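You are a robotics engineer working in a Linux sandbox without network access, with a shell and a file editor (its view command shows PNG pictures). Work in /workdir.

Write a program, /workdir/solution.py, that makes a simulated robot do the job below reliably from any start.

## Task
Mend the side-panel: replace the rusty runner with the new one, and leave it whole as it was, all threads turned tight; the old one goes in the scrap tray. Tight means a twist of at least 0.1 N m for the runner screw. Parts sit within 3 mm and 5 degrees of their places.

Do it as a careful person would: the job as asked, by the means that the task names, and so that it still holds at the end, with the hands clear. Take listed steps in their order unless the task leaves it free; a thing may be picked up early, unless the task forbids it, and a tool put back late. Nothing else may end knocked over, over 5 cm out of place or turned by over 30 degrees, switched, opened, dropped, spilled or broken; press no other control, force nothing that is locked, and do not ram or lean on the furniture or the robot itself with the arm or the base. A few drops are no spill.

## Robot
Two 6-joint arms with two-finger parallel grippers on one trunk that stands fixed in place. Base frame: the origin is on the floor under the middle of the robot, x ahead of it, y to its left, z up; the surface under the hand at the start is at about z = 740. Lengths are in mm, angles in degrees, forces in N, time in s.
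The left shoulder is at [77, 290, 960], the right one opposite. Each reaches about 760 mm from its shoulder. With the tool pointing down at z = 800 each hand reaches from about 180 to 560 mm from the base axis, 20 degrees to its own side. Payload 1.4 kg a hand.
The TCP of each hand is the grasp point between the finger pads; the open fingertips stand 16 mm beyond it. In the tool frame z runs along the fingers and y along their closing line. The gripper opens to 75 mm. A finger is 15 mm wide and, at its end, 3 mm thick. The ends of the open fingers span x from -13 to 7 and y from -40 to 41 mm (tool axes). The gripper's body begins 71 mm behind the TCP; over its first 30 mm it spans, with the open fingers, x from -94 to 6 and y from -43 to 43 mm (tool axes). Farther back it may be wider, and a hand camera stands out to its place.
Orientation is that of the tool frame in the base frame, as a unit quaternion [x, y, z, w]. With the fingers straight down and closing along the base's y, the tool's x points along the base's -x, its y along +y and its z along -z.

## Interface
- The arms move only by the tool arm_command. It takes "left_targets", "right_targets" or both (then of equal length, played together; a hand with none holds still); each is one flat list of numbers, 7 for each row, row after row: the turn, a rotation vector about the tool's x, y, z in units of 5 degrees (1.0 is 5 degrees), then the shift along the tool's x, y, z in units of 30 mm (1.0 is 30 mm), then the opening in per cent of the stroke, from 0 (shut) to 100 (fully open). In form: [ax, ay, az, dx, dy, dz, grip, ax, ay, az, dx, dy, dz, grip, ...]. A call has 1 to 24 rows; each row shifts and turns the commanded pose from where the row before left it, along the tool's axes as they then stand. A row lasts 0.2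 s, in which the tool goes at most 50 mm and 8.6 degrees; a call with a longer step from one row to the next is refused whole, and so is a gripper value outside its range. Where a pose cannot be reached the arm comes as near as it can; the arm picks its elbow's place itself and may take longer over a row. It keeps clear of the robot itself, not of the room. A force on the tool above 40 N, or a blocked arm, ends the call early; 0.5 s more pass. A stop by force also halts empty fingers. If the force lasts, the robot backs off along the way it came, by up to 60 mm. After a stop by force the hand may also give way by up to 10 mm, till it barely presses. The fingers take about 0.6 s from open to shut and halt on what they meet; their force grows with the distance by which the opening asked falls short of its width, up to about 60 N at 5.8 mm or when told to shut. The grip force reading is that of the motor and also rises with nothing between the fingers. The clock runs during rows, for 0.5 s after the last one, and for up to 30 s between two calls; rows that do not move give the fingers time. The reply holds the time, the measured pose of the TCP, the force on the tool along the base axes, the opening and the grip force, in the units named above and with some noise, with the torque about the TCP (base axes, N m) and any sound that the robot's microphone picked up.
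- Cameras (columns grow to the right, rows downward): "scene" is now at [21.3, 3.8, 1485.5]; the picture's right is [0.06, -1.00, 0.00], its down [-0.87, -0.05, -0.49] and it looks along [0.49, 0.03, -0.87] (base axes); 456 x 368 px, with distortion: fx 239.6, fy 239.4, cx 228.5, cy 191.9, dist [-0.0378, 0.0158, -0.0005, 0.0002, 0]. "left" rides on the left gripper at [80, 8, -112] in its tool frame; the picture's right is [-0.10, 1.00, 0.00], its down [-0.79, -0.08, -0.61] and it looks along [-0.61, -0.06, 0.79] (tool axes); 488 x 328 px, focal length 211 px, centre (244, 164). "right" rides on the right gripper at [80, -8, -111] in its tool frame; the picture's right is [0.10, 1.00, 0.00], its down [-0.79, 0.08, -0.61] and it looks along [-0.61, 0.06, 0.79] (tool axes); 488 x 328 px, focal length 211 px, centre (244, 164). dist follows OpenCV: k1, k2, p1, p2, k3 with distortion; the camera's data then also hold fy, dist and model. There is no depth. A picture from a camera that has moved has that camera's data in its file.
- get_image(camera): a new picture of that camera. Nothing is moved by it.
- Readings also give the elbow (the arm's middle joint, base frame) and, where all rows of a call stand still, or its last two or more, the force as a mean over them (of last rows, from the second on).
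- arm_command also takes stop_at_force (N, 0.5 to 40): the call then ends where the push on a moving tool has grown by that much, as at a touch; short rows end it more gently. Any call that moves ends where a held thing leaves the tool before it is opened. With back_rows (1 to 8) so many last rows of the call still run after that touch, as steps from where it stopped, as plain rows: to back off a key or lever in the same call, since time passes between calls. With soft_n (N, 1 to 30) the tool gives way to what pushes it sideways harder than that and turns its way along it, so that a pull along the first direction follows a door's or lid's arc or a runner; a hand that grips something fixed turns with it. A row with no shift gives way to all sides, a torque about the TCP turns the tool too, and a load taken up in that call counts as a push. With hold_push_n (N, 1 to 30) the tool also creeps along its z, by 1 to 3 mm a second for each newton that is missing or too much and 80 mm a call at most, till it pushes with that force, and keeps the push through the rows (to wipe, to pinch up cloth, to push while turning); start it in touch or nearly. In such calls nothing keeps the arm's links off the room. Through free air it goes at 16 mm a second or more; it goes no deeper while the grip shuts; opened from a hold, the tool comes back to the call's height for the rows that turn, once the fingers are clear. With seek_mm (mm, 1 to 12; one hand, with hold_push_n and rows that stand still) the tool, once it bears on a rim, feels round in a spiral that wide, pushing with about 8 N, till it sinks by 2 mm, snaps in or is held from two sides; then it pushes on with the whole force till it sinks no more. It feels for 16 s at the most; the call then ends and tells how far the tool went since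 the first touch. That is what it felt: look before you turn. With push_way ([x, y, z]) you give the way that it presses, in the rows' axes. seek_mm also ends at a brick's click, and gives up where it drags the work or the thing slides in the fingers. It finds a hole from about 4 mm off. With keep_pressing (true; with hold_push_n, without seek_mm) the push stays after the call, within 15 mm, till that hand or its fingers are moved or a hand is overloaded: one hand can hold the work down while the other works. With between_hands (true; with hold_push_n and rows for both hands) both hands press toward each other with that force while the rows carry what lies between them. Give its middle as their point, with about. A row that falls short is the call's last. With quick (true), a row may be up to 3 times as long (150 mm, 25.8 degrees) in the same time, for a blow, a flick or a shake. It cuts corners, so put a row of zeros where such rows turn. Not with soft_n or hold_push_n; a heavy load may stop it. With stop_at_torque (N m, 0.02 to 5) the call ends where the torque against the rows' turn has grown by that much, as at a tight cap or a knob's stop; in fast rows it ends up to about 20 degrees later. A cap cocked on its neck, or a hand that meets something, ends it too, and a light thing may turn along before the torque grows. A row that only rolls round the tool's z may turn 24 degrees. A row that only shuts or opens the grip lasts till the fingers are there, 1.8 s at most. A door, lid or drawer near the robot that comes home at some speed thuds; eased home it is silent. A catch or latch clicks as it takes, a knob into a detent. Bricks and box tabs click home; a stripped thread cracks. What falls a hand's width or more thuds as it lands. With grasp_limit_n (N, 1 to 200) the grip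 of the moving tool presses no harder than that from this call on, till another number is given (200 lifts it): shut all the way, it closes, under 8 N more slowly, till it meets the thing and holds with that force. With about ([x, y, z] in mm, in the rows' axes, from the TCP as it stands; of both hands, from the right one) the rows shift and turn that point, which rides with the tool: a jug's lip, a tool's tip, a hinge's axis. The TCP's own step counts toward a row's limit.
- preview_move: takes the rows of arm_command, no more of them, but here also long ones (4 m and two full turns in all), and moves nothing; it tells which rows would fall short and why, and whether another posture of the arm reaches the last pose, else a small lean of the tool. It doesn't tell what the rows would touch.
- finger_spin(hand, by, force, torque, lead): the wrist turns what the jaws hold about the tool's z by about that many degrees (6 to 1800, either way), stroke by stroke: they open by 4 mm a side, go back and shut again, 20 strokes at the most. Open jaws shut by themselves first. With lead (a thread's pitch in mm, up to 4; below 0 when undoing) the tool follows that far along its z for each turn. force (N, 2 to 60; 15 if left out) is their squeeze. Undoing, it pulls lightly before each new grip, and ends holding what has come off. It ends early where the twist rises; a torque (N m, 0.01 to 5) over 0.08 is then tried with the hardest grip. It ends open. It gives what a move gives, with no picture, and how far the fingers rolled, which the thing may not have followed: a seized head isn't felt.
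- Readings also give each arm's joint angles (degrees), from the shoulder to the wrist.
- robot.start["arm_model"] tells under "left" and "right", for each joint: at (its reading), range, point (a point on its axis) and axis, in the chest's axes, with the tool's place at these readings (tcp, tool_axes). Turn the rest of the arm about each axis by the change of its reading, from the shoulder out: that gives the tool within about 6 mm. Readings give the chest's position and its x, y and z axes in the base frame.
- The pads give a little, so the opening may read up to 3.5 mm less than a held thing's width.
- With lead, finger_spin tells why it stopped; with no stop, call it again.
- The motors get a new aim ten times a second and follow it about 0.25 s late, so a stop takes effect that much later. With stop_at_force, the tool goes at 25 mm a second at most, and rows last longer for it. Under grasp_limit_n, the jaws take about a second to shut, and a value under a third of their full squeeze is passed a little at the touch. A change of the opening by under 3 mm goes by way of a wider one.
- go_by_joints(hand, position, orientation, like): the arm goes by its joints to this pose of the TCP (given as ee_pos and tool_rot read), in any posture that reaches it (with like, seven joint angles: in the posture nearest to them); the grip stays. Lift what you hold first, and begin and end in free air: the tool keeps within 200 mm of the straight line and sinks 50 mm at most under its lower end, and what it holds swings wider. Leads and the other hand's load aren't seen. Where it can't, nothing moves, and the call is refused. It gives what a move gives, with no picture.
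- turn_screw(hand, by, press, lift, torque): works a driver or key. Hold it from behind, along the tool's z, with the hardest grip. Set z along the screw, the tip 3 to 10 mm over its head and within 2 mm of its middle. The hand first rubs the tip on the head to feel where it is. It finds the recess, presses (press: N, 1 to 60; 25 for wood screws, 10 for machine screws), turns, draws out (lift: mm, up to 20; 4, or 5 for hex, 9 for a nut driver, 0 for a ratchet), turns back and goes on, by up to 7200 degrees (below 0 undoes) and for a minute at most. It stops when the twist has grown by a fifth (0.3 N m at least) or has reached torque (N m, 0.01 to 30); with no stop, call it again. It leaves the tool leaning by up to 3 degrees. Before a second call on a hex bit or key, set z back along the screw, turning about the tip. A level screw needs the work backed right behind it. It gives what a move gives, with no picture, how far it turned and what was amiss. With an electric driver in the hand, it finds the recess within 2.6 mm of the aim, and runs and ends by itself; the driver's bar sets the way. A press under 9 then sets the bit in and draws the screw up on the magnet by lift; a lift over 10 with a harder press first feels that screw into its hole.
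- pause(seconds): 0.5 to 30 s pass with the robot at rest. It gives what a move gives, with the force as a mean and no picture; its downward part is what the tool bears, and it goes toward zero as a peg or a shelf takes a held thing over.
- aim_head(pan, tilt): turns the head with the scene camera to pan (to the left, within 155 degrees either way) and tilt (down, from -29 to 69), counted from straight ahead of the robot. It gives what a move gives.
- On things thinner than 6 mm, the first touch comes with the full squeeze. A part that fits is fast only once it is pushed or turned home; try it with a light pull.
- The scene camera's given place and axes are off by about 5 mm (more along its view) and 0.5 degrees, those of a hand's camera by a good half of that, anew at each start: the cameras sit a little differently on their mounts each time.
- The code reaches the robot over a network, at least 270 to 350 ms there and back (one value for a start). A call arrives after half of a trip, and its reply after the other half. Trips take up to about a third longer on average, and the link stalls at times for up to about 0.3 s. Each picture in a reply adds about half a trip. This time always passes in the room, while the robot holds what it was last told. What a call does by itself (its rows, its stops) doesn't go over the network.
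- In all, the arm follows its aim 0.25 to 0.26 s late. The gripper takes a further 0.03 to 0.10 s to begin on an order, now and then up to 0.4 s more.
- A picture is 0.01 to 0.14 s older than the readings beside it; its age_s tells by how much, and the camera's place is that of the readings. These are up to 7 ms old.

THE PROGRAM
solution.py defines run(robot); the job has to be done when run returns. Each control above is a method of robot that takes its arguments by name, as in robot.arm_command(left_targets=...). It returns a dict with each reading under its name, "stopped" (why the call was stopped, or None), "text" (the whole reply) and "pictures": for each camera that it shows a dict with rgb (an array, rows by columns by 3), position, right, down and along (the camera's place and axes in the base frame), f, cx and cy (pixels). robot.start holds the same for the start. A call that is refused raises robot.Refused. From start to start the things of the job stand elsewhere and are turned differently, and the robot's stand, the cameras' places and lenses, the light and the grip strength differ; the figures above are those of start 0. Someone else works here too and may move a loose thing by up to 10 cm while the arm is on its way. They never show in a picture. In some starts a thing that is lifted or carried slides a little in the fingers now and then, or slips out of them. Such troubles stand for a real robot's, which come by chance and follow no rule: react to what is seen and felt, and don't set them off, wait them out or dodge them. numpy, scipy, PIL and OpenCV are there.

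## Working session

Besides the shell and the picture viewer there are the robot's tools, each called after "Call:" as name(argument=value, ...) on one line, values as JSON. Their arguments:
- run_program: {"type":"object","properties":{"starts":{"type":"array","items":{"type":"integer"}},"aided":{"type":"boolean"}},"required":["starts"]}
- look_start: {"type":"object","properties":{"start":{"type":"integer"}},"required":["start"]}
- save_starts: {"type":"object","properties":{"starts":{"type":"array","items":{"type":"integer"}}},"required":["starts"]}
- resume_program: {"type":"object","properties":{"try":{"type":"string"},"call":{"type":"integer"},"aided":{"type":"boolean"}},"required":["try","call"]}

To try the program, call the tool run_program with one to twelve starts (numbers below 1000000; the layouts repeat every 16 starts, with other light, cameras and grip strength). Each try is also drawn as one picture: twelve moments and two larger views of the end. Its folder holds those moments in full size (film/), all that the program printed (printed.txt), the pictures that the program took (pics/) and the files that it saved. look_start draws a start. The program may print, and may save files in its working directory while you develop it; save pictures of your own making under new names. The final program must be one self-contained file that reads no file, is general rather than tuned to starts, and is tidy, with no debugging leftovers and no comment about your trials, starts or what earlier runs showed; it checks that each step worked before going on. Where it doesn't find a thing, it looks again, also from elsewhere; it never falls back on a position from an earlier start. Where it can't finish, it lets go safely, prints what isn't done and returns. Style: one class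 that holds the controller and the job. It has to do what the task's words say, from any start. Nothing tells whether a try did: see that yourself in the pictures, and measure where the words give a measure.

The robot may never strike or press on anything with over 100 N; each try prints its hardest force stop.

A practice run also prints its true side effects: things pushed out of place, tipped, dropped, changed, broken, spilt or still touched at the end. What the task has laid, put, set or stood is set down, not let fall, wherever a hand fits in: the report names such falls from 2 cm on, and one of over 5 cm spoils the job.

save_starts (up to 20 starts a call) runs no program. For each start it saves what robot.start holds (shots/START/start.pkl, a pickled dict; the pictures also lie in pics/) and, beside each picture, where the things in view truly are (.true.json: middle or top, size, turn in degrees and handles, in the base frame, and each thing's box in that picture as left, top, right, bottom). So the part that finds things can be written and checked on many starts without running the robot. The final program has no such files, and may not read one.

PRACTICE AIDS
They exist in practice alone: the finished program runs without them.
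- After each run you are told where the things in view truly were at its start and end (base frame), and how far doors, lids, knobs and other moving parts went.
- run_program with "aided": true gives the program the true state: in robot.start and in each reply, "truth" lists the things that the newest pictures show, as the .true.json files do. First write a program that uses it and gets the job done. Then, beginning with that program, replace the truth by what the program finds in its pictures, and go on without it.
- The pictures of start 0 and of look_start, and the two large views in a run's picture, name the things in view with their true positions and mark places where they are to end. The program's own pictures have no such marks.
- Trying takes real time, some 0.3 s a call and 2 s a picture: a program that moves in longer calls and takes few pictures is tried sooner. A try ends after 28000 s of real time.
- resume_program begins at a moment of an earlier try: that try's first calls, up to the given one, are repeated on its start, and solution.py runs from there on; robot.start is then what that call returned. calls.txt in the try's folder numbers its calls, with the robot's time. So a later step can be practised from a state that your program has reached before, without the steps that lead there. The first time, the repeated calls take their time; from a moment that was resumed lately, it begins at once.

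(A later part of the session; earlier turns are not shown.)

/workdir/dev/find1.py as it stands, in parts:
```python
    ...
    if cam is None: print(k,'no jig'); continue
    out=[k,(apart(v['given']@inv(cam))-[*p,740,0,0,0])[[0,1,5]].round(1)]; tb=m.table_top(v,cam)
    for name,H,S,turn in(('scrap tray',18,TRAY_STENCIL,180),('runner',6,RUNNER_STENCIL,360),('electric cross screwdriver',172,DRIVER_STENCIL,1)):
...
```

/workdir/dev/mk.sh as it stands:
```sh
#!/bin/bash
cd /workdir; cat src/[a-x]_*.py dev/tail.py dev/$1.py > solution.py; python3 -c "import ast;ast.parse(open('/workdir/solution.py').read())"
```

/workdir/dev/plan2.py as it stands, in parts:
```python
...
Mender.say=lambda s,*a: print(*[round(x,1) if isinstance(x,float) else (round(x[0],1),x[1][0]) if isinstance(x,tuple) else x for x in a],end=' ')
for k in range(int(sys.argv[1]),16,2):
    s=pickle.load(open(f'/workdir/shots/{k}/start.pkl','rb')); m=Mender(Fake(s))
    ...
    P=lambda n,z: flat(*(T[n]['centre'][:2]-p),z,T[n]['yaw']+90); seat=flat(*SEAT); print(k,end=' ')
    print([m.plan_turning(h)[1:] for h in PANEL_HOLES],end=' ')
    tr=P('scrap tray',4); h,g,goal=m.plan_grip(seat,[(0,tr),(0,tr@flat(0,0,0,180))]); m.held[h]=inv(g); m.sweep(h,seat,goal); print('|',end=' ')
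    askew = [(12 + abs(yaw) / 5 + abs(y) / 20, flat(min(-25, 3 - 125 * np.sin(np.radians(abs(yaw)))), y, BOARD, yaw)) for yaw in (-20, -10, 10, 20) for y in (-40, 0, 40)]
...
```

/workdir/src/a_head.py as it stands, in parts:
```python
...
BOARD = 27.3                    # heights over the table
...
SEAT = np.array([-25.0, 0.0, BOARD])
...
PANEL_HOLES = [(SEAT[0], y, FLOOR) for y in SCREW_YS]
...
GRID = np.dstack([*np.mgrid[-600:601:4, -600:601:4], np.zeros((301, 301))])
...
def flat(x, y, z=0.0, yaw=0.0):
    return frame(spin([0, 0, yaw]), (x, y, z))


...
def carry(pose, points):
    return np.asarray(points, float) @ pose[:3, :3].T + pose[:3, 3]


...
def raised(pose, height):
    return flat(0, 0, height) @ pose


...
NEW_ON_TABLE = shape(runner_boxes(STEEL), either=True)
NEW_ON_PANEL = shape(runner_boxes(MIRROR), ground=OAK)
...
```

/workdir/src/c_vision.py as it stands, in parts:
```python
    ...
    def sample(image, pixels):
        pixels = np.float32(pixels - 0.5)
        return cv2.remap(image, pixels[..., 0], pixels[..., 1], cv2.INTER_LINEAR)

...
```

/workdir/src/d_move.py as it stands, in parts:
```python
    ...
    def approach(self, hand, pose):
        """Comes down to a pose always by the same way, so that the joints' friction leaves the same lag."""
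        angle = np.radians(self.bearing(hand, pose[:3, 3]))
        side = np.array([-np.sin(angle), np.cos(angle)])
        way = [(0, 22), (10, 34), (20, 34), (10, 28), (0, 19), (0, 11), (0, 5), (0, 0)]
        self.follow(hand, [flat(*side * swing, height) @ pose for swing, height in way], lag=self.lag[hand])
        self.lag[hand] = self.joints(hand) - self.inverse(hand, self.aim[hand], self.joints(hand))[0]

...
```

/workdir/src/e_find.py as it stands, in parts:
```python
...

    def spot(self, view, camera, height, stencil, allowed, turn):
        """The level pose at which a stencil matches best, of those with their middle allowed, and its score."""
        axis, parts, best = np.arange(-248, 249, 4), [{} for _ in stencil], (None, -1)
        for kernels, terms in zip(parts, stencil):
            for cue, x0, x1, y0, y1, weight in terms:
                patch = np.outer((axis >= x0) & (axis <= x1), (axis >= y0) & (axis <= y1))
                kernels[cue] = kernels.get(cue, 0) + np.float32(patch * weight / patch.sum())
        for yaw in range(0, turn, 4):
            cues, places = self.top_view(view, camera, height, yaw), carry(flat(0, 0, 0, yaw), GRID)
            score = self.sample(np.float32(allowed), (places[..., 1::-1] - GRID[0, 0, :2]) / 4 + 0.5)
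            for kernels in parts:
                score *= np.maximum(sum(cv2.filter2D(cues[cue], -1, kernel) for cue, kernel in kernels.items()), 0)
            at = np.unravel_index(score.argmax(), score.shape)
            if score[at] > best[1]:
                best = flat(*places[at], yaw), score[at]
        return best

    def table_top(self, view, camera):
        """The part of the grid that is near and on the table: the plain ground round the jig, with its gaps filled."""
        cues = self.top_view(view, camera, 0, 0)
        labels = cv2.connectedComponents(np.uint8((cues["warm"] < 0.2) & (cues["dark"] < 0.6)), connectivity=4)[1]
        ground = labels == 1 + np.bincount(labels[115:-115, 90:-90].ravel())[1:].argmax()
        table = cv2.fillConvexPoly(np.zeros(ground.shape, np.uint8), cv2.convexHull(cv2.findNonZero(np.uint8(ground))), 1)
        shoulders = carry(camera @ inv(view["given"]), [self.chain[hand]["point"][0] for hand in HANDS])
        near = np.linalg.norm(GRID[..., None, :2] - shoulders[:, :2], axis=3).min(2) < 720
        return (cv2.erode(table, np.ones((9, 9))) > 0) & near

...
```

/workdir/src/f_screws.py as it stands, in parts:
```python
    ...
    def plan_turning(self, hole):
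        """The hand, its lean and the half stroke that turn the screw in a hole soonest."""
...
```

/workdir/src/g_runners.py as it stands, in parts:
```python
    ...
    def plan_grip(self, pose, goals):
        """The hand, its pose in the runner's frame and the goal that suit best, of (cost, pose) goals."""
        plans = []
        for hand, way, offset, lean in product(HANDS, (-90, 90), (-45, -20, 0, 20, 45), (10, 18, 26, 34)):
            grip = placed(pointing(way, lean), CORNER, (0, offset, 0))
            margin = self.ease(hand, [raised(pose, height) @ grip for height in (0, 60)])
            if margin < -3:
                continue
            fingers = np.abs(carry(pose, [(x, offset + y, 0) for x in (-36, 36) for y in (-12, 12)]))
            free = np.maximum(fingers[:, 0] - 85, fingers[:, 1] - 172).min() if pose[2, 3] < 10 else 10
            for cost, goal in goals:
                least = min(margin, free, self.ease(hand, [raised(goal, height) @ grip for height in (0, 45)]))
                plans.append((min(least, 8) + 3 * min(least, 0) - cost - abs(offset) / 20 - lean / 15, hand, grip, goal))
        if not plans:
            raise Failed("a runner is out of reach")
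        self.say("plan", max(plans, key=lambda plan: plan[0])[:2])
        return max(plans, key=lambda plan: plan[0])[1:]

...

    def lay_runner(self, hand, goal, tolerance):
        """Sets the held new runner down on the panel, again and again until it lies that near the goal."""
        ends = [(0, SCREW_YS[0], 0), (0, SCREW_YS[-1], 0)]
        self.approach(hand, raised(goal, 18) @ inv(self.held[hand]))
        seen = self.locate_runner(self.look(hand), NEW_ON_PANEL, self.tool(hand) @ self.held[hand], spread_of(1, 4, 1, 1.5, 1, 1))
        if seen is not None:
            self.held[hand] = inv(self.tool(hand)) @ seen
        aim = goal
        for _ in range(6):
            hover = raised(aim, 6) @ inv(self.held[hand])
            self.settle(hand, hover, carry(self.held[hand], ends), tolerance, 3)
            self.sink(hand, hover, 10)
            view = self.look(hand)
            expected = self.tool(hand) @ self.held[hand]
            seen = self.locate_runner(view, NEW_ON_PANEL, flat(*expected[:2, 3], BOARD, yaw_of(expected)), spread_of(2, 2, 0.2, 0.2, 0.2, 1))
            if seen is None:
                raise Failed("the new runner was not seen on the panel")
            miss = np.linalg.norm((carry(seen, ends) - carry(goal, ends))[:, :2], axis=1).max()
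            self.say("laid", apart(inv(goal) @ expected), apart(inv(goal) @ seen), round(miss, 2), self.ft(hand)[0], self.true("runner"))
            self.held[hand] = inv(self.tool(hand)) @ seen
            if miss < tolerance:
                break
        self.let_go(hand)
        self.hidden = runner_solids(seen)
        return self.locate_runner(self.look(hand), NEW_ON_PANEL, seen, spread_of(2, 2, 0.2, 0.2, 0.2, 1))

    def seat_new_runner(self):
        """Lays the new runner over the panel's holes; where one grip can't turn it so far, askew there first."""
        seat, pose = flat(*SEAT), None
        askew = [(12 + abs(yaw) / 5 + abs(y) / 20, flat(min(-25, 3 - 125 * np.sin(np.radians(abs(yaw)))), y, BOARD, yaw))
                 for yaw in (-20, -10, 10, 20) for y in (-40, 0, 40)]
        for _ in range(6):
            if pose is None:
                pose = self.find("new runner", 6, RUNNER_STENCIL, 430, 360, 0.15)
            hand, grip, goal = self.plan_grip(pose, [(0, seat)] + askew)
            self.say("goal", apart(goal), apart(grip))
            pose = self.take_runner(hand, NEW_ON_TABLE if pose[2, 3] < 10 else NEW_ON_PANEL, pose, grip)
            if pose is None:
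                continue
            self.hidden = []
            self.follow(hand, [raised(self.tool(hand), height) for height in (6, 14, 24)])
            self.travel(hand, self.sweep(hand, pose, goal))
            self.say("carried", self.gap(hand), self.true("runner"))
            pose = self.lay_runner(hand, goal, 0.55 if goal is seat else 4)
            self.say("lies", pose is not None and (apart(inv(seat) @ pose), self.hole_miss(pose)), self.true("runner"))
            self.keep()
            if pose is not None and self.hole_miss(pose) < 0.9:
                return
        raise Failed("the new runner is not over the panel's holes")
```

```bash
cd /workdir; python3 - <<'E'
p='/workdir/src/e_find.py'; s=open(p).read()
s=s.replace('''        table = cv2.fillConvexPoly(''','''        self.bare = np.float32(ground)
        table = cv2.fillConvexPoly(''')
s=s.replace('''            score = self.sample(np.float32(allowed), (places[..., 1::-1] - GRID[0, 0, :2]) / 4 + 0.5)
''','''            score = self.on_grid(allowed, places)
''')
s=s.replace('''    def spot(''','''    def on_grid(self, mask, places):
        return self.sample(np.float32(mask), (places[..., 1::-1] - GRID[0, 0, :2]) / 4 + 0.5)

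    def spot(''')
open(p,'w').write(s)
p='/workdir/src/g_runners.py'; s=open(p).read()
s=s.replace("min(least, 8) + 3 * min(least, 0) - cost","min(least, 8) + 4 * min(least - 3, 0) - cost")
s=s.replace('''    def seat_new_runner(self):
        """Lays the new runner over the panel's holes; where one grip can't turn it so far, askew there first."""
        seat, pose = flat(*SEAT), None
        askew = [(12 + abs(yaw) / 5 + abs(y) / 20, flat(min(-25, 3 - 125 * np.sin(np.radians(abs(yaw)))), y, BOARD, yaw))
                 for yaw in (-20, -10, 10, 20) for y in (-40, 0, 40)]
''','''    def lay_bys(self):
        """Places, each with a cost, at which to change grip: askew on the panel, or on the bare table before it."""
        askew = [(15 + abs(y) / 20, flat(-40, y, BOARD, yaw)) for yaw in (-20, 20) for y in (-40, 0, 40)]
        before = [flat(-145, y, 0, yaw) for yaw in (-8, 8) for y in (-120, -60, 0, 60)]
        footprint = np.dstack([*np.mgrid[-32:33:8, -136:137:8], np.zeros((9, 35))])
        return askew + [(20, pose) for pose in before if self.on_grid(self.bare, carry(pose, footprint)).mean() > 0.97]

    def seat_new_runner(self):
        """Lays the new runner over the panel's holes, by way of a lay-by where one grip can't turn it so far."""
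        seat, pose = flat(*SEAT), None
''').replace("[(0, seat)] + askew","[(0, seat)] + self.lay_bys()")
a=s.index("    def lay_runner"); b=s.index("    def lay_bys")
t=s[a:b].replace("NEW_ON_PANEL","body").replace("flat(*expected[:2, 3], BOARD,","flat(*expected[:2, 3], goal[2, 3],").replace("        self.approach(hand, raised(goal, 18)","        body = NEW_ON_PANEL if goal[2, 3] else NEW_ON_TABLE\n        self.approach(hand, raised(goal, 18)")
s=s[:a]+t+s[b:]
open(p,'w').write(s)
p='/workdir/dev/plan2.py'; s=open(p).read()
import re
s=re.sub(r"    askew = .*\n","    m.bare=np.ones((301,301)); askew=m.lay_bys()\n",s).replace("[[1,5]]","[[0,1,5]]").replace("    print([m.plan_turning(h)[1:] for h in PANEL_HOLES],end=' ')\n","")
open(p,'w').write(s)
E
python3 dev/plan2.py 0 > /tmp/a.txt & python3 dev/plan2.py 1 > /tmp/b.txt; wait; cat /tmp/a.txt /tmp/b.txt | sed 's/np.float64//g' | cut -d'|' -f2-; dev/mk.sh e15
```

```text
 plan (7.3, 'r') sweep 19.6 [-25   0   0] 0 10 | 7.4s
 plan (6.3, 'r') sweep 18.2 [-25   0   0] 0 26 | 8.3s
 plan ((-10.7), 'r') sweep 20.0 [-40 -40  20] -20 10 | plan (7.3, 'l') sweep 20.0 [-25   0   0] 0 10 | 19.3s
 plan (-7.7, 'r') sweep 20.0 [-40   0  20] 0 10 | plan (7.3, 'r') sweep 20.0 [-25   0   0] 0 10 | 18.5s
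 plan ((-8.1), 'l') sweep 20.0 [-40   0 -20] 0 10 | plan (7.3, 'l') sweep 20.0 [-25   0   0] 0 10 | 18.0s
 plan ((-53.1), 'r') sweep 10.9 [-145 -120    8] 0 10 | plan (6.8, 'l') sweep 20.0 [-25   0   0] 0 18 | 26.0s
 plan (-8.7, 'r') sweep 20.0 [-40   0  20] -20 10 | plan (7.3, 'l') sweep 20.0 [-25   0   0] 0 10 | 14.1s
 plan (6.3, 'r') sweep 19.0 [-25   0   0] 0 26 | 8.4s
 plan (-8.7, 'r') sweep 19.6 [-40   0  20] -20 10 | plan (7.3, 'l') sweep 20.0 [-25   0   0] 0 10 | 14.6s
 plan (-8.7, 'r') sweep 20.0 [-40   0  20] -20 10 | plan (7.3, 'l') sweep 20.0 [-25   0   0] 0 10 | 11.6s
 plan (-7.7, 'r') sweep 20.0 [-40   0  20] 0 10 | plan (7.3, 'r') sweep 20.0 [-25   0   0] 0 10 | 13.9s
 plan ((-15.9), 'r') sweep 16.3 [-40 -40  20] -45 10 | plan (7.3, 'l') sweep 20.0 [-25   0   0] 0 10 | 17.6s
 plan (7.3, 'r') sweep 18.6 [-25   0   0] 0 10 | 8.2s
 plan (-7.7, 'r') sweep 20.0 [-40   0  20] 0 10 | plan (7.3, 'r') sweep 20.0 [-25   0   0] 0 10 | 16.9s
 plan (-10.7, 'r') sweep 20.0 [-40 -40  20] 0 26 | plan (6.8, 'r') sweep 20.0 [-25   0   0] 0 18 | 19.0s
 plan ((2.5), 'r') sweep 20.0 [-25   0   0] -45 10 | 8.6s
```

```bash
cd /workdir; sed -i 's/for y in (-120, -60, 0, 60)\]/for y in (-240, -180, -120, -40, 40)]/' src/g_runners.py; sed -i 's/for k in range(int(sys.argv\[1\]),16,2)/for k in map(int,sys.argv[1:])/' dev/plan2.py; python3 dev/plan2.py 10 | sed 's/np.float64//g'; dev/mk.sh e15
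```

```text
10 plan (6.8, 'l') sweep 20.0 | plan (-12.7, 'r') sweep 20.0 [-145 -240    8] 0 10 | plan (5.7, 'l') sweep 20.0 [-25   0   0] 0 34 | 27.6s
```

Call:
run_program(starts=[32,33,37,42], aided=true)

```text
start 32: the program ran to its end; ended at 485 s after 195 calls; force stops 0; side effects: mend side is still touched; runner new is still touched; picture: runs/017_start32/film.png
truly, at the start (base frame, mm): runner middle [450.0, -258.0, 746.0], turned 176.0 degrees; runner screw middle [415.0, 85.0, 765.0], turned -90.0 degrees; runner screw middle [415.0, -10.0, 765.0], turned -90.0 degrees; rusty runner middle [415.0, -20.0, 773.0], turned -90.0 degrees; scrap tray top [433.0, 336.0, 744.0], turned 6.0 degrees; cross screwdriver middle [394.0, -402.0, 755.0], turned -34.0 degrees; scrap tray middle [433.0, 336.0, 754.0], turned 6.0 degrees; oak side-panel middle [440.0, -20.0, 766.0], turned -90.0 degrees; electric cross screwdriver middle [591.0, -21.0, 899.0], turned -111.0 degrees; way bar (green end pushed in: it drives in; red: o middle [595.0, -23.0, 848.0], slid to -5.0 (shut -5.0, open 5.0); electric cross screwdriver shaft middle [590.0, -21.0, 795.0], turned to -0.0 degrees (shut 0.0, open 360.0); tool block middle [590.0, -21.0, 775.0], turned -111.0 degrees
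truly, at the end (base frame, mm): runner middle [415.0, -20.0, 776.0], turned -90.0 degrees; runner screw middle [475.0, 205.0, 760.0], turned 130.0 degrees; runner screw middle [441.0, 205.0, 760.0], turned -80.0 degrees; runner screw middle [406.0, 205.0, 760.0], turned -8.0 degrees; rusty runner middle [430.0, 336.0, 750.0], turned 6.0 degrees; scrap tray top [433.0, 336.0, 744.0], turned 6.0 degrees; oak side-panel middle [440.0, -20.0, 766.0], turned -90.0 degrees; tool block middle [590.0, -21.0, 775.0], turned -111.0 degrees; electric cross screwdriver middle [591.0, -21.0, 899.0], turned -111.0 degrees; scrap tray middle [433.0, 336.0, 754.0], turned 6.0 degrees; left side arm middle [255.0, 791.0, 765.0], turned 156.0 degrees
truly, parts that move: way bar (green end pushed in: it drives in; red: o slides from -5 (shut) to 5 (open) mm: -5 at the start, -5 to -5 on the way, -5 at the end; electric cross screwdriver shaft turns from 0 (shut) to 360 (open) degrees: -0 at the start, -0 to -0 on the way, -0 at the end
FAILED the new runner was not seen on the panel
real s 1011

start 33: the program ran to its end; ended at 438 s after 169 calls; force stops 0; side effects: none; picture: runs/017_start33/film.png
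truly, at the start (base frame, mm): runner middle [475.0, -277.0, 746.0], turned -4.0 degrees; runner screw middle [415.0, -10.0, 765.0], turned -90.0 degrees; runner screw middle [415.0, -105.0, 765.0], turned -90.0 degrees; rusty runner middle [415.0, -20.0, 773.0], turned -90.0 degrees; scrap tray top [429.0, 306.0, 744.0], turned -7.0 degrees; electric cross screwdriver middle [576.0, -147.0, 899.0], turned -84.0 degrees; oak side-panel middle [440.0, -20.0, 766.0], turned -90.0 degrees; scrap tray middle [429.0, 306.0, 754.0], turned -7.0 degrees; tool block middle [575.0, -147.0, 775.0], turned -84.0 degrees; cross screwdriver middle [424.0, -392.0, 755.0], turned 5.0 degrees
truly, at the end (base frame, mm): runner middle [475.0, -277.0, 746.0], turned -4.0 degrees; runner screw middle [421.0, 99.0, 784.0], turned 154.0 degrees; runner screw middle [440.0, 205.0, 760.0], turned -87.0 degrees; runner screw middle [405.0, 205.0, 760.0], turned -88.0 degrees; rusty runner middle [418.0, -5.0, 783.0], turned -91.0 degrees; scrap tray top [429.0, 306.0, 744.0], turned -7.0 degrees; scrap tray middle [429.0, 306.0, 754.0], turned -7.0 degrees; oak side-panel middle [443.0, -6.0, 775.0], turned -91.0 degrees; cross screwdriver middle [424.0, -392.0, 755.0], turned 5.0 degrees; leaflet middle [763.0, 305.0, 873.0], turned -105.0 degrees; tool block middle [575.0, -147.0, 775.0], turned -84.0 degrees; electric cross screwdriver shaft middle [576.0, -147.0, 795.0], turned to -0.0 degrees (shut 0.0, open 360.0); way bar (green end pushed in: it drives in; red: o middle [581.0, -146.0, 848.0], slid to -5.0 (shut -5.0, open 5.0); electric cross screwdriver middle [576.0, -147.0, 899.0], turned -84.0 degrees
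truly, parts that move: way bar (green end pushed in: it drives in; red: o slides from -5 (shut) to 5 (open) mm: -5 at the start, -5 to -5 on the way, -5 at the end; electric cross screwdriver shaft turns from 0 (shut) to 360 (open) degrees: -0 at the start, -0 to -0 on the way, -0 at the end
FAILED a screw slipped out of the fingers
real s 944

start 37: the program ran to its end; ended at 482 s after 182 calls; force stops 0; side effects: runner rusty is still touched; picture: runs/017_start37/film.png
truly, at the start (base frame, mm): runner middle [465.0, -309.0, 746.0], turned 7.0 degrees; rusty runner middle [465.0, -70.0, 773.0], turned -90.0 degrees; scrap tray top [512.0, 288.0, 744.0], turned 13.0 degrees; cross screwdriver middle [411.0, -433.0, 755.0], turned 6.0 degrees; oak side-panel middle [490.0, -70.0, 766.0], turned -90.0 degrees; scrap tray middle [512.0, 288.0, 754.0], turned 13.0 degrees
truly, at the end (base frame, mm): runner middle [465.0, -309.0, 746.0], turned 7.0 degrees; runner screw middle [525.0, 156.0, 760.0], turned 115.0 degrees; runner screw middle [490.0, 154.0, 760.0], turned -79.0 degrees; rusty runner middle [502.0, 278.0, 813.0], turned 13.0 degrees; scrap tray middle [512.0, 288.0, 754.0], turned 13.0 degrees; cross screwdriver middle [411.0, -433.0, 755.0], turned 6.0 degrees; leaflet middle [780.0, 109.0, 873.0], turned -90.0 degrees; oak side-panel middle [490.0, -70.0, 766.0], turned -90.0 degrees
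truly, parts that move: way bar (green end pushed in: it drives in; red: o slides from -5 (shut) to 5 (open) mm: -5 at the start, -5 to -5 on the way, -5 at the end; electric cross screwdriver shaft turns from 0 (shut) to 360 (open) degrees: -0 at the start, -0 to -0 on the way, -0 at the end
FAILED the scrap tray is not where it was
real s 995

start 42: the program ran to its end; ended at 343 s after 128 calls; force stops 1, the hardest at 40 N; side effects: none; picture: runs/017_start42/film.png
truly, at the start (base frame, mm): runner middle [537.0, -171.0, 746.0], turned -4.0 degrees; rusty runner middle [515.0, 80.0, 773.0], turned -90.0 degrees; scrap tray top [519.0, 415.0, 744.0], turned 23.0 degrees; cross screwdriver middle [531.0, -293.0, 755.0], turned 7.0 degrees; scrap tray middle [519.0, 415.0, 754.0], turned 23.0 degrees; oak side-panel middle [540.0, 80.0, 766.0], turned -90.0 degrees
truly, at the end (base frame, mm): runner middle [537.0, -171.0, 746.0], turned -4.0 degrees; runner screw middle [514.0, 77.0, 778.0], turned -91.0 degrees; runner screw middle [513.0, -18.0, 781.0], turned 32.0 degrees; rusty runner middle [514.0, 67.0, 781.0], turned -91.0 degrees; scrap tray top [519.0, 415.0, 744.0], turned 23.0 degrees; scrap tray middle [519.0, 415.0, 754.0], turned 23.0 degrees; oak side-panel middle [539.0, 67.0, 773.0], turned -90.0 degrees; leaflet middle [849.0, 426.0, 873.0], turned -79.0 degrees; electric cross screwdriver middle [666.0, -66.0, 899.0], turned -99.0 degrees; electric cross screwdriver shaft middle [665.0, -66.0, 795.0], turned to -0.0 degrees (shut 0.0, open 360.0); tool block middle [665.0, -66.0, 775.0], turned -100.0 degrees; cross screwdriver middle [531.0, -293.0, 755.0], turned 7.0 degrees
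truly, parts that move: way bar (green end pushed in: it drives in; red: o slides from -5 (shut) to 5 (open) mm: -5 at the start, -5 to -5 on the way, -5 at the end; electric cross screwdriver shaft turns from 0 (shut) to 360 (open) degrees: -0 at the start, -0 to -0 on the way, -0 at the end
FAILED the left arm was stopped on its way
real s 756
```

```bash
cd /workdir; grep -v -e stroke -e '   back' -e KEEP runs/017_start32/out.txt | sed 's/np.float64//g' | cut -c1-170
```

```text
#0 t=0 === STAGE 0
#15 t=34 === STAGE 1
#19 t=47   settled 1 0.68
#44 t=120 === STAGE 2
#49 t=133   settled 1 0.64
#74 t=207 === STAGE 3
#79 t=224   settled 1 0.91
#104 t=298 === STAGE 4
#104 t=298 move left 20
#112 t=319   settled 5 1.08
#113 t=320 straddle [0.01 0.52 4.1 ] [ 1.1 -1.   0.8]
#115 t=322 pinch [-0.24  0.61  1.86] 9.5 [ 1.3 -0.4  2.6] [([-24, -85, 32], -42, 2)]
#116 t=325 lifted 9.5 [-1.   0.4 -1.6] [([-25, -85, 53], -42, 2)]
#122 t=337 peck 0 [-0.11 -0.12  5.07] [ 0.32  0.21 -6.41] 9.5 [ 0.3 -0.5  4.8] [([-34, 225, 20], -8, 2)]
#124 t=339 let go [([-34, 225, 20], -8, 0)]
#124 t=339 === STAGE 5
#124 t=339 move left 14
#128 t=348   settled 1 1.18
#129 t=350 straddle [-0.96 -0.26  4.51] [0.  1.2 1.6]
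#131 t=351 pinch [-0.23  0.09  5.03] 9.2 [ 0.7 -0.6  3.4] [([-25, 10, 31], -107, 0)]
#132 t=354 lifted 9.0 [-0.6  0.5 -1.4] [([-27, 12, 52], -107, 2)]
#138 t=365 peck 0 [-0.27 -0.    5.44] [ 0.45 -0.52 -7.39] 9.2 [-1.2  0.8  5.2] [([1, 224, 19], -80, 1)]
#140 t=368 let go [([1, 225, 20], -80, 0)]
#140 t=368 === STAGE 6
#140 t=368 move left 14
#144 t=376   settled 1 1.02
#145 t=377 straddle [ 0.3  -0.77  4.57] [ 0.5 -0.2  1.3]
#147 t=378 pinch [ 0.36 -0.77  4.22] 9.5 [0.1 0.7 2.3] [([-25, 105, 31], 112, 0)]
#148 t=382 lifted 9.5 [-0.3  0.1 -0.4] [([-27, 106, 55], 112, 1)]
#155 t=396   settled 2 0.38
#156 t=398 peck 0 [0.33 0.1  5.38] [-0.25 -0.14 -7.8 ] 9.5 [-0.8  0.7  3.1] [([35, 225, 19], 130, 0)]
#158 t=400 let go [([35, 225, 20], 130, 0)]
#158 t=400 === STAGE 7
#160 t=404 scrap tray 0.71631926 [ -5.39 357.39   0.     0.     0.    96.  ]
#160 t=404 plan (7.333333333333333, 'left')
#162 t=412 runner 131/266 [0.15 0.18 0.24] [ 0.14  0.19 -0.29 -0.09 -0.18  0.09]
#164 t=416 runner 153/285 [0.18 0.19 0.12] [-0.22 -0.38 -0.38 -0.02 -0.12  0.03]
#165 t=419   settled 1 1.43
#166 t=421 landed [-0.83 -0.25 -1.77 -0.37 -0.37 -0.05] [ 0.  -0.2  4.6]
#167 t=423 gripped 44.2 [-0.37  0.14 -2.01 -0.3  -0.12 -0.14] [-0.4  1.7  4.9]
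#169 t=424 lifted 44.2 ([-26, 1, 50], -90, 1)
#169 t=424 sweep 20.0
#171 t=430 tray ((59.726751896142375), 164) [ -9.94 355.32  -0.6    0.05   0.16  95.54] 44.2 ([-10, 351, 75], 5, 2)
#173 t=436   settled 2 1.42
#174 t=439 in tray [ -9.6  354.95   3.87  -0.27  -0.2   95.56] [ 0.4 -0.4  3.5] ([-10, 356, 11], 6, 1)
#177 t=442 let go ([-10, 356, 10], 6, 0) ([-7, 356, 14], 6, 0)
#177 t=442 === STAGE 8
#179 t=445 new runner 0.63104606 [   7.89 -232.42    0.     -0.     -0.    -92.  ]
#179 t=445 plan (7.333333333333333, 'right')
#179 t=445 goal [-25.    0.   27.3   0.    0.    0. ] [   0.      3.13   16.8  -122.05  122.05   10.68]
#181 t=456 runner 79/166 [0.87 0.8  0.93] [ 4.54  2.57  1.26 -0.11  0.13 -1.92]
#183 t=459 runner 108/220 [1.14 0.59 0.79] [ 0.28 -0.4  -0.12  0.19 -0.09 -0.06]
#184 t=462   settled 1 0.66
#185 t=464 landed [ 0.71  0.13  3.08 -0.11 -0.19 -0.15] [-1.3 -1.   3.6]
#186 t=466 gripped 44.2 [ 0.07 -0.04  3.05 -0.11 -0.3  -0.15] [-0.7 -0.3  3.3]
#187 t=468 sweep 19.6
#188 t=472 carried 44.2 ([-26, -2, 79], -90, 1)
#190 t=475 runner 47/77 [0.99 0.47 0.59] [-0.27 -0.4   1.96 -1.65  0.12  0.27]
#193 t=483   settled 3 1.01
#195 t=485 no runner ((27.668674467041868), 80)
#195 t=485 FAILED the new runner was not seen on the panel
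```

```bash
cd /workdir; grep -v -e '   back' -e KEEP -e settled runs/017_start33/out.txt | sed -n '/STAGE 3/,$p' | cut -c1-150; echo; grep -v -e '   back' -e KEEP -e settled runs/017_start42/out.txt | cut -c1-150
```

```text
#76 t=215 === STAGE 3
#83 t=237 stroke 199 0.03 9.2 [0.5 1.4 4.3] [([-25, 105, 26], 109, 0)]
#85 t=243 stroke 398 0.02 9.0 [-2.2  1.4  2.7] [([-25, 105, 26], -77, 0)]
#87 t=250 stroke 597 0.01 9.0 [-1.5 -0.2  2.3] [([-25, 105, 27], 122, 0)]
#89 t=256 stroke 796 0.04 9.4 [-4.   1.   2.3] [([-25, 105, 28], -38, 0)]
#91 t=262 stroke 995 -0.0 9.5 [-3.2  1.7  3.8] [([-25, 105, 28], 162, 0)]
#93 t=268 stroke 1193 -0.0 9.4 [-1.   1.9  2.5] [([-25, 105, 29], -1, 0)]
#95 t=275 stroke 1392 0.04 9.5 [-3.   1.   2.3] [([-25, 105, 29], -162, 0)]
#97 t=281 stroke 1591 0.01 0.0 [-1.2  1.3  0.3] [([-25, 105, 29], 170, 0)]
#99 t=292 stroke 1790 0.02 7.9 [-2.3  2.   2.3] [([-25, 105, 30], -5, 0)]
#101 t=298 stroke 1989 0.04 9.4 [-3.4  1.3  2.4] [([-25, 105, 30], 148, 0)]
#103 t=304 stroke 2188 0.05 9.5 [-1.5  0.1  3.1] [([-25, 105, 31], -12, 0)]
#105 t=310 stroke 2387 0.03 9.4 [-2.   0.7  1.7] [([-25, 105, 31], 169, 0)]
#106 t=311 === STAGE 4
#106 t=311 move left 20
#111 t=324 straddle [-0.16 -1.02  5.31] [ 0.1 -0.6  0.5]
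#113 t=325 pinch [-0.02  0.05  3.89] 9.4 [-1.4  2.   1.6] [([-25, -85, 31], -122, 0)]
#114 t=328 lifted 9.4 [ 0.4  1.1 -0.4] [([-29, -80, 48], -122, 2)]
#120 t=340 peck 0 [-0.04  0.17  4.51] [ 0.18  0.   -6.99] 9.4 [-0.6  0.1  6.1] [([-35, 225, 19], -88, 0)]
#122 t=343 let go [([-35, 225, 20], -88, 0)]
#122 t=343 === STAGE 5
#122 t=343 move left 14
#127 t=353 straddle [-0.67 -0.27  4.28] [0.8 1.1 0.1]
#129 t=354 pinch [-0.27  0.35  3.71] 9.4 [ 1.  -1.   3.1] [([-25, 10, 31], -114, 0)]
#130 t=357 lifted 9.4 [-2.5  2.2 -1.5] [([-29, 13, 52], -114, 2)]
#139 t=376 peck 0 [ 0.2  -0.03  4.86] [-0.94 -0.02 -0.11] 9.4 [-1.1  0.3  6.9] [([-1, 225, 27], -87, 0)]
#143 t=385 peck 1 [-0.8  -0.28  5.38] [-1.14  0.03  0.01] 9.4 [-1.9  0.8  7.8] [([-1, 225, 27], -87, 0)]
#147 t=394 peck 2 [ 0.01 -0.9   5.67] [ 0.48 -1.28  0.09] 9.4 [-1.4  1.   8.4] [([0, 224, 27], -87, 0)]
#150 t=401 peck 3 [0.56 0.86 5.37] [ 0.31  0.4  -7.39] 9.4 [ 0.1 -0.3  4.6] [([0, 225, 19], -87, 0)]
#152 t=404 let go [([0, 225, 20], -87, 0)]
#152 t=404 === STAGE 6
#152 t=404 move left 14
#157 t=413 straddle [ 0.39 -0.05  3.91] [-0.1  0.3  0.3]
#159 t=415 pinch [ 0.34 -0.34  3.26] 9.4 [0.  0.6 2.3] [([-25, 105, 31], 169, 0)]
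#160 t=418 lifted 9.4 [ 1.1 -1.9 -7.9] [([-25, 105, 36], 168, 1)]
#163 t=422 look l 378/1042 w2 False [-12.3 -10.4 -12.4]
#164 t=426 STOPPED stopped in row 5 (left hand): the arm was blocked; the commanded pose is now the measured one
#165 t=426 look l 321/1113 w2 False [-1.3 -3.  -1.4]
#167 t=433 STOPPED stopped in row 5 (left hand): the arm was blocked; the commanded pose is now the measured one
#169 t=438 peck 0 [ 8.53  5.07 14.8 ] [-0.12  0.38 -8.39] 0.0 [0.  0.2 4.4] []
#169 t=438 FAILED a screw slipped out of the fingers

#0 t=0 === STAGE 0
#15 t=34 === STAGE 1
#23 t=58 stroke 139 0.05 0.0 [-2.1  2.7  1.2] [([-25, -85, 25], -90, 0)]
#25 t=63 stroke 280 0.01 0.0 [0.4 0.6 1.3] [([-25, -85, 25], -90, 0)]
#27 t=68 stroke 420 0.04 0.0 [-3.6  2.7  1.8] [([-25, -85, 25], -90, 0)]
#29 t=72 stroke 560 0.05 8.9 [-4.   4.1  0.7] [([-25, -85, 26], 50, 0)]
#31 t=77 stroke 701 -0.0 0.0 [-3.7  3.5  0.5] [([-25, -85, 26], 49, 0)]
#33 t=82 stroke 841 0.01 0.0 [-2.4  4.1  1.1] [([-25, -85, 26], 11, 0)]
#35 t=87 stroke 981 0.03 8.9 [-0.8  0.5 -0.3] [([-25, -85, 26], 147, 0)]
#37 t=92 STOPPED stopped in row 7 (left hand): the held thing left the tool; the commanded pose is now the measured one
#37 t=92 stroke 1076 -0.05 0.0 [ 1.4 -1.   0.1] [([-25, -85, 26], 144, 0)]
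#39 t=101 stroke 1216 0.07 8.9 [-4.1  3.5  0.9] [([-25, -85, 27], 7, 0)]
#41 t=106 stroke 1356 0.03 8.9 [-0.8  0.2 -0.1] [([-25, -85, 27], 148, 0)]
#43 t=111 stroke 1496 0.07 8.9 [-4.6  3.8  2.2] [([-25, -85, 27], -81, 0)]
#45 t=116 stroke 1636 0.05 8.9 [-4.4  4.3  1.5] [([-25, -85, 28], 58, 0)]
#47 t=121 stroke 1776 0.04 8.9 [-2.9  2.1  1.7] [([-25, -85, 28], -170, 0)]
#49 t=126 stroke 1915 -0.04 7.9 [-3.1  2.3  1.6] [([-25, -85, 29], -33, 0)]
#51 t=131 stroke 2055 0.02 9.2 [-4.6  3.7  1.5] [([-25, -85, 29], 101, 0)]
#53 t=136 stroke 2195 0.06 8.9 [-3.2  3.7  0.7] [([-25, -85, 29], -122, 0)]
#54 t=137 STOPPED stopped in row 3 (left hand): the force on the tool passed its limit at 40 N (the readings are from after the 
#55 t=140 stroke 2199 0.08 9.2 [-4.8  5.2  3.3] [([-25, -85, 29], -118, 0)]
#57 t=145 stroke 2339 -0.0 8.9 [-2.3  3.7  1.6] [([-25, -85, 30], 9, 0)]
#58 t=146 === STAGE 2
#66 t=168 stroke 200 0.05 8.9 [-3.7  2.3  2. ] [([-25, 10, 26], 109, 0)]
#68 t=174 stroke 399 -0.02 9.2 [-0.5  0.9  1.3] [([-25, 10, 27], -50, 0)]
#70 t=180 stroke 598 0.05 9.2 [-4.8  0.7  2.2] [([-25, 10, 27], 147, 0)]
#72 t=186 stroke 797 0.05 9.6 [-4.7  2.9  2.3] [([-25, 10, 28], -12, 0)]
#74 t=192 stroke 995 0.02 9.2 [-4.5  1.1  2. ] [([-25, 10, 28], -174, 0)]
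#76 t=199 stroke 1194 0.01 9.6 [1.3 0.5 2.5] [([-25, 10, 29], 25, 0)]
#78 t=205 stroke 1393 0.03 9.6 [ 0.  -0.2  0.2] [([-25, 10, 29], -135, 0)]
#80 t=211 stroke 1592 -0.0 9.2 [-0.3 -0.6  0.5] [([-25, 10, 30], 63, 0)]
#82 t=217 stroke 1791 0.03 9.2 [-3.4  2.7  2.3] [([-25, 10, 30], -98, 0)]
#84 t=223 stroke 1990 0.02 9.2 [0.5 0.5 1.7] [([-25, 10, 31], 100, 0)]
#86 t=229 stroke 2189 0.01 9.6 [-1.   0.3 -0.3] [([-25, 9, 31], -61, 1)]
#88 t=235 stroke 2387 0.01 0.0 [-2.5 -0.7  1.2] [([-25, 10, 31], -90, 0)]
#89 t=236 === STAGE 3
#96 t=254 stroke 199 0.04 8.9 [-2.6  0.4  4. ] [([-25, 105, 26], 109, 0)]
#98 t=260 stroke 398 0.06 9.2 [-1.5  1.2  3. ] [([-25, 105, 27], -52, 0)]
#100 t=266 stroke 597 0.02 9.2 [-2.7  1.1  2.7] [([-25, 105, 27], 148, 0)]
#102 t=272 stroke 796 0.06 9.2 [-1.2  0.5  2.4] [([-25, 105, 28], -12, 0)]
#104 t=278 stroke 995 0.05 9.2 [-2.   1.   0.4] [([-25, 105, 28], -172, 0)]
#106 t=284 stroke 1195 -0.0 9.2 [-1.7  1.   2.6] [([-25, 105, 29], 28, 0)]
#108 t=291 stroke 1394 0.04 9.6 [-0.7  0.2  2.9] [([-25, 105, 29], -133, 0)]
#110 t=297 stroke 1593 0.01 9.2 [-1.8  0.1  1.7] [([-25, 105, 30], 67, 0)]
#112 t=303 stroke 1792 -0.01 9.6 [-0.2  1.6  1.5] [([-25, 105, 30], -93, 0)]
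#114 t=309 stroke 1991 0.02 9.2 [-0.9  1.5  1.8] [([-25, 105, 31], 106, 0)]
#116 t=315 stroke 2191 0.02 9.6 [-2.9  0.6  1.8] [([-24, 105, 31], -54, 1)]
#118 t=321 stroke 2390 0.03 9.2 [-0.6  0.3  0.9] [([-25, 105, 32], 104, 2)]
#119 t=323 === STAGE 4
#119 t=323 move left 20
#124 t=336 straddle [ 0.82 -0.83  3.42] [ 0.8 -0.6  0.9]
#126 t=337 pinch [ 1.31 -0.59  4.42] 9.2 [0.7 0.9 0.9] [([-25, -85, 30], 9, 0)]
#127 t=340 lifted 9.6 [ 1.3  0.3 -6.9] [([-25, -85, 33], 9, 1)]
#128 t=343 STOPPED stopped in row 10 (left hand): the held thing left the tool; the commanded pose is now the measured one
#128 t=343 SOUND heard: thud
#128 t=343 FAILED the left arm was stopped on its way
```

```bash
cd /workdir; ls; ls src dev; wc -l src/*.py dev/*.py; cat dev/mk.sh
```

```text
dev
pics
runs
shots
solution.py
src
start0
tools
view
dev:
an1.py
an10.py
an2.py
an3.py
an4.py
an5.py
an6.py
an7.py
an8.py
an9.py
base.py
base2.py
cal.py
e1.py
e10.py
e11.py
e12.py
e13.py
e14.py
e15.py
e2.py
e3.py
e4.py
e5.py
e6.py
e7.py
e8.py
e9.py
find1.py
find2.py
find3.py
find4.py
fing.py
kin.py
mk.sh
plan1.py
plan2.py
reach.py
rect.py
replay.py
tail.py
track.py
v1.py
v2.py
v3.py
vutil.py
vw.py

src:
a_head.py
b_arm.py
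c_vision.py
d_move.py
e_find.py
f_screws.py
g_runners.py
h_job.py
   209 src/a_head.py
   170 src/b_arm.py
   177 src/c_vision.py
   123 src/d_move.py
   103 src/e_find.py
   108 src/f_screws.py
   151 src/g_runners.py
    19 src/h_job.py
    13 dev/an1.py
     7 dev/an10.py
    10 dev/an2.py
    37 dev/an3.py
    22 dev/an4.py
     9 dev/an5.py
    38 dev/an6.py
     8 dev/an7.py
    24 dev/an8.py
    29 dev/an9.py
    49 dev/base.py
    27 dev/base2.py
    50 dev/cal.py
    22 dev/e1.py
    22 dev/e10.py
    18 dev/e11.py
    14 dev/e12.py
     9 dev/e13.py
    17 dev/e14.py
    12 dev/e15.py
    17 dev/e2.py
    15 dev/e3.py
     9 dev/e4.py
    20 dev/e5.py
     9 dev/e6.py
    14 dev/e7.py
    26 dev/e8.py
    23 dev/e9.py
    23 dev/find1.py
    12 dev/find2.py
    21 dev/find3.py
    20 dev/find4.py
    34 dev/fing.py
    38 dev/kin.py
     9 dev/plan1.py
    16 dev/plan2.py
    11 dev/reach.py
    15 dev/rect.py
    23 dev/replay.py
    41 dev/tail.py
   110 dev/track.py
     9 dev/v1.py
     7 dev/v2.py
    13 dev/v3.py
    20 dev/vutil.py
    11 dev/vw.py
  2063 total
#!/bin/bash
cd /workdir; cat src/[a-x]_*.py dev/tail.py dev/$1.py > solution.py; python3 -c "import ast;ast.parse(open('/workdir/solution.py').read())"
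```

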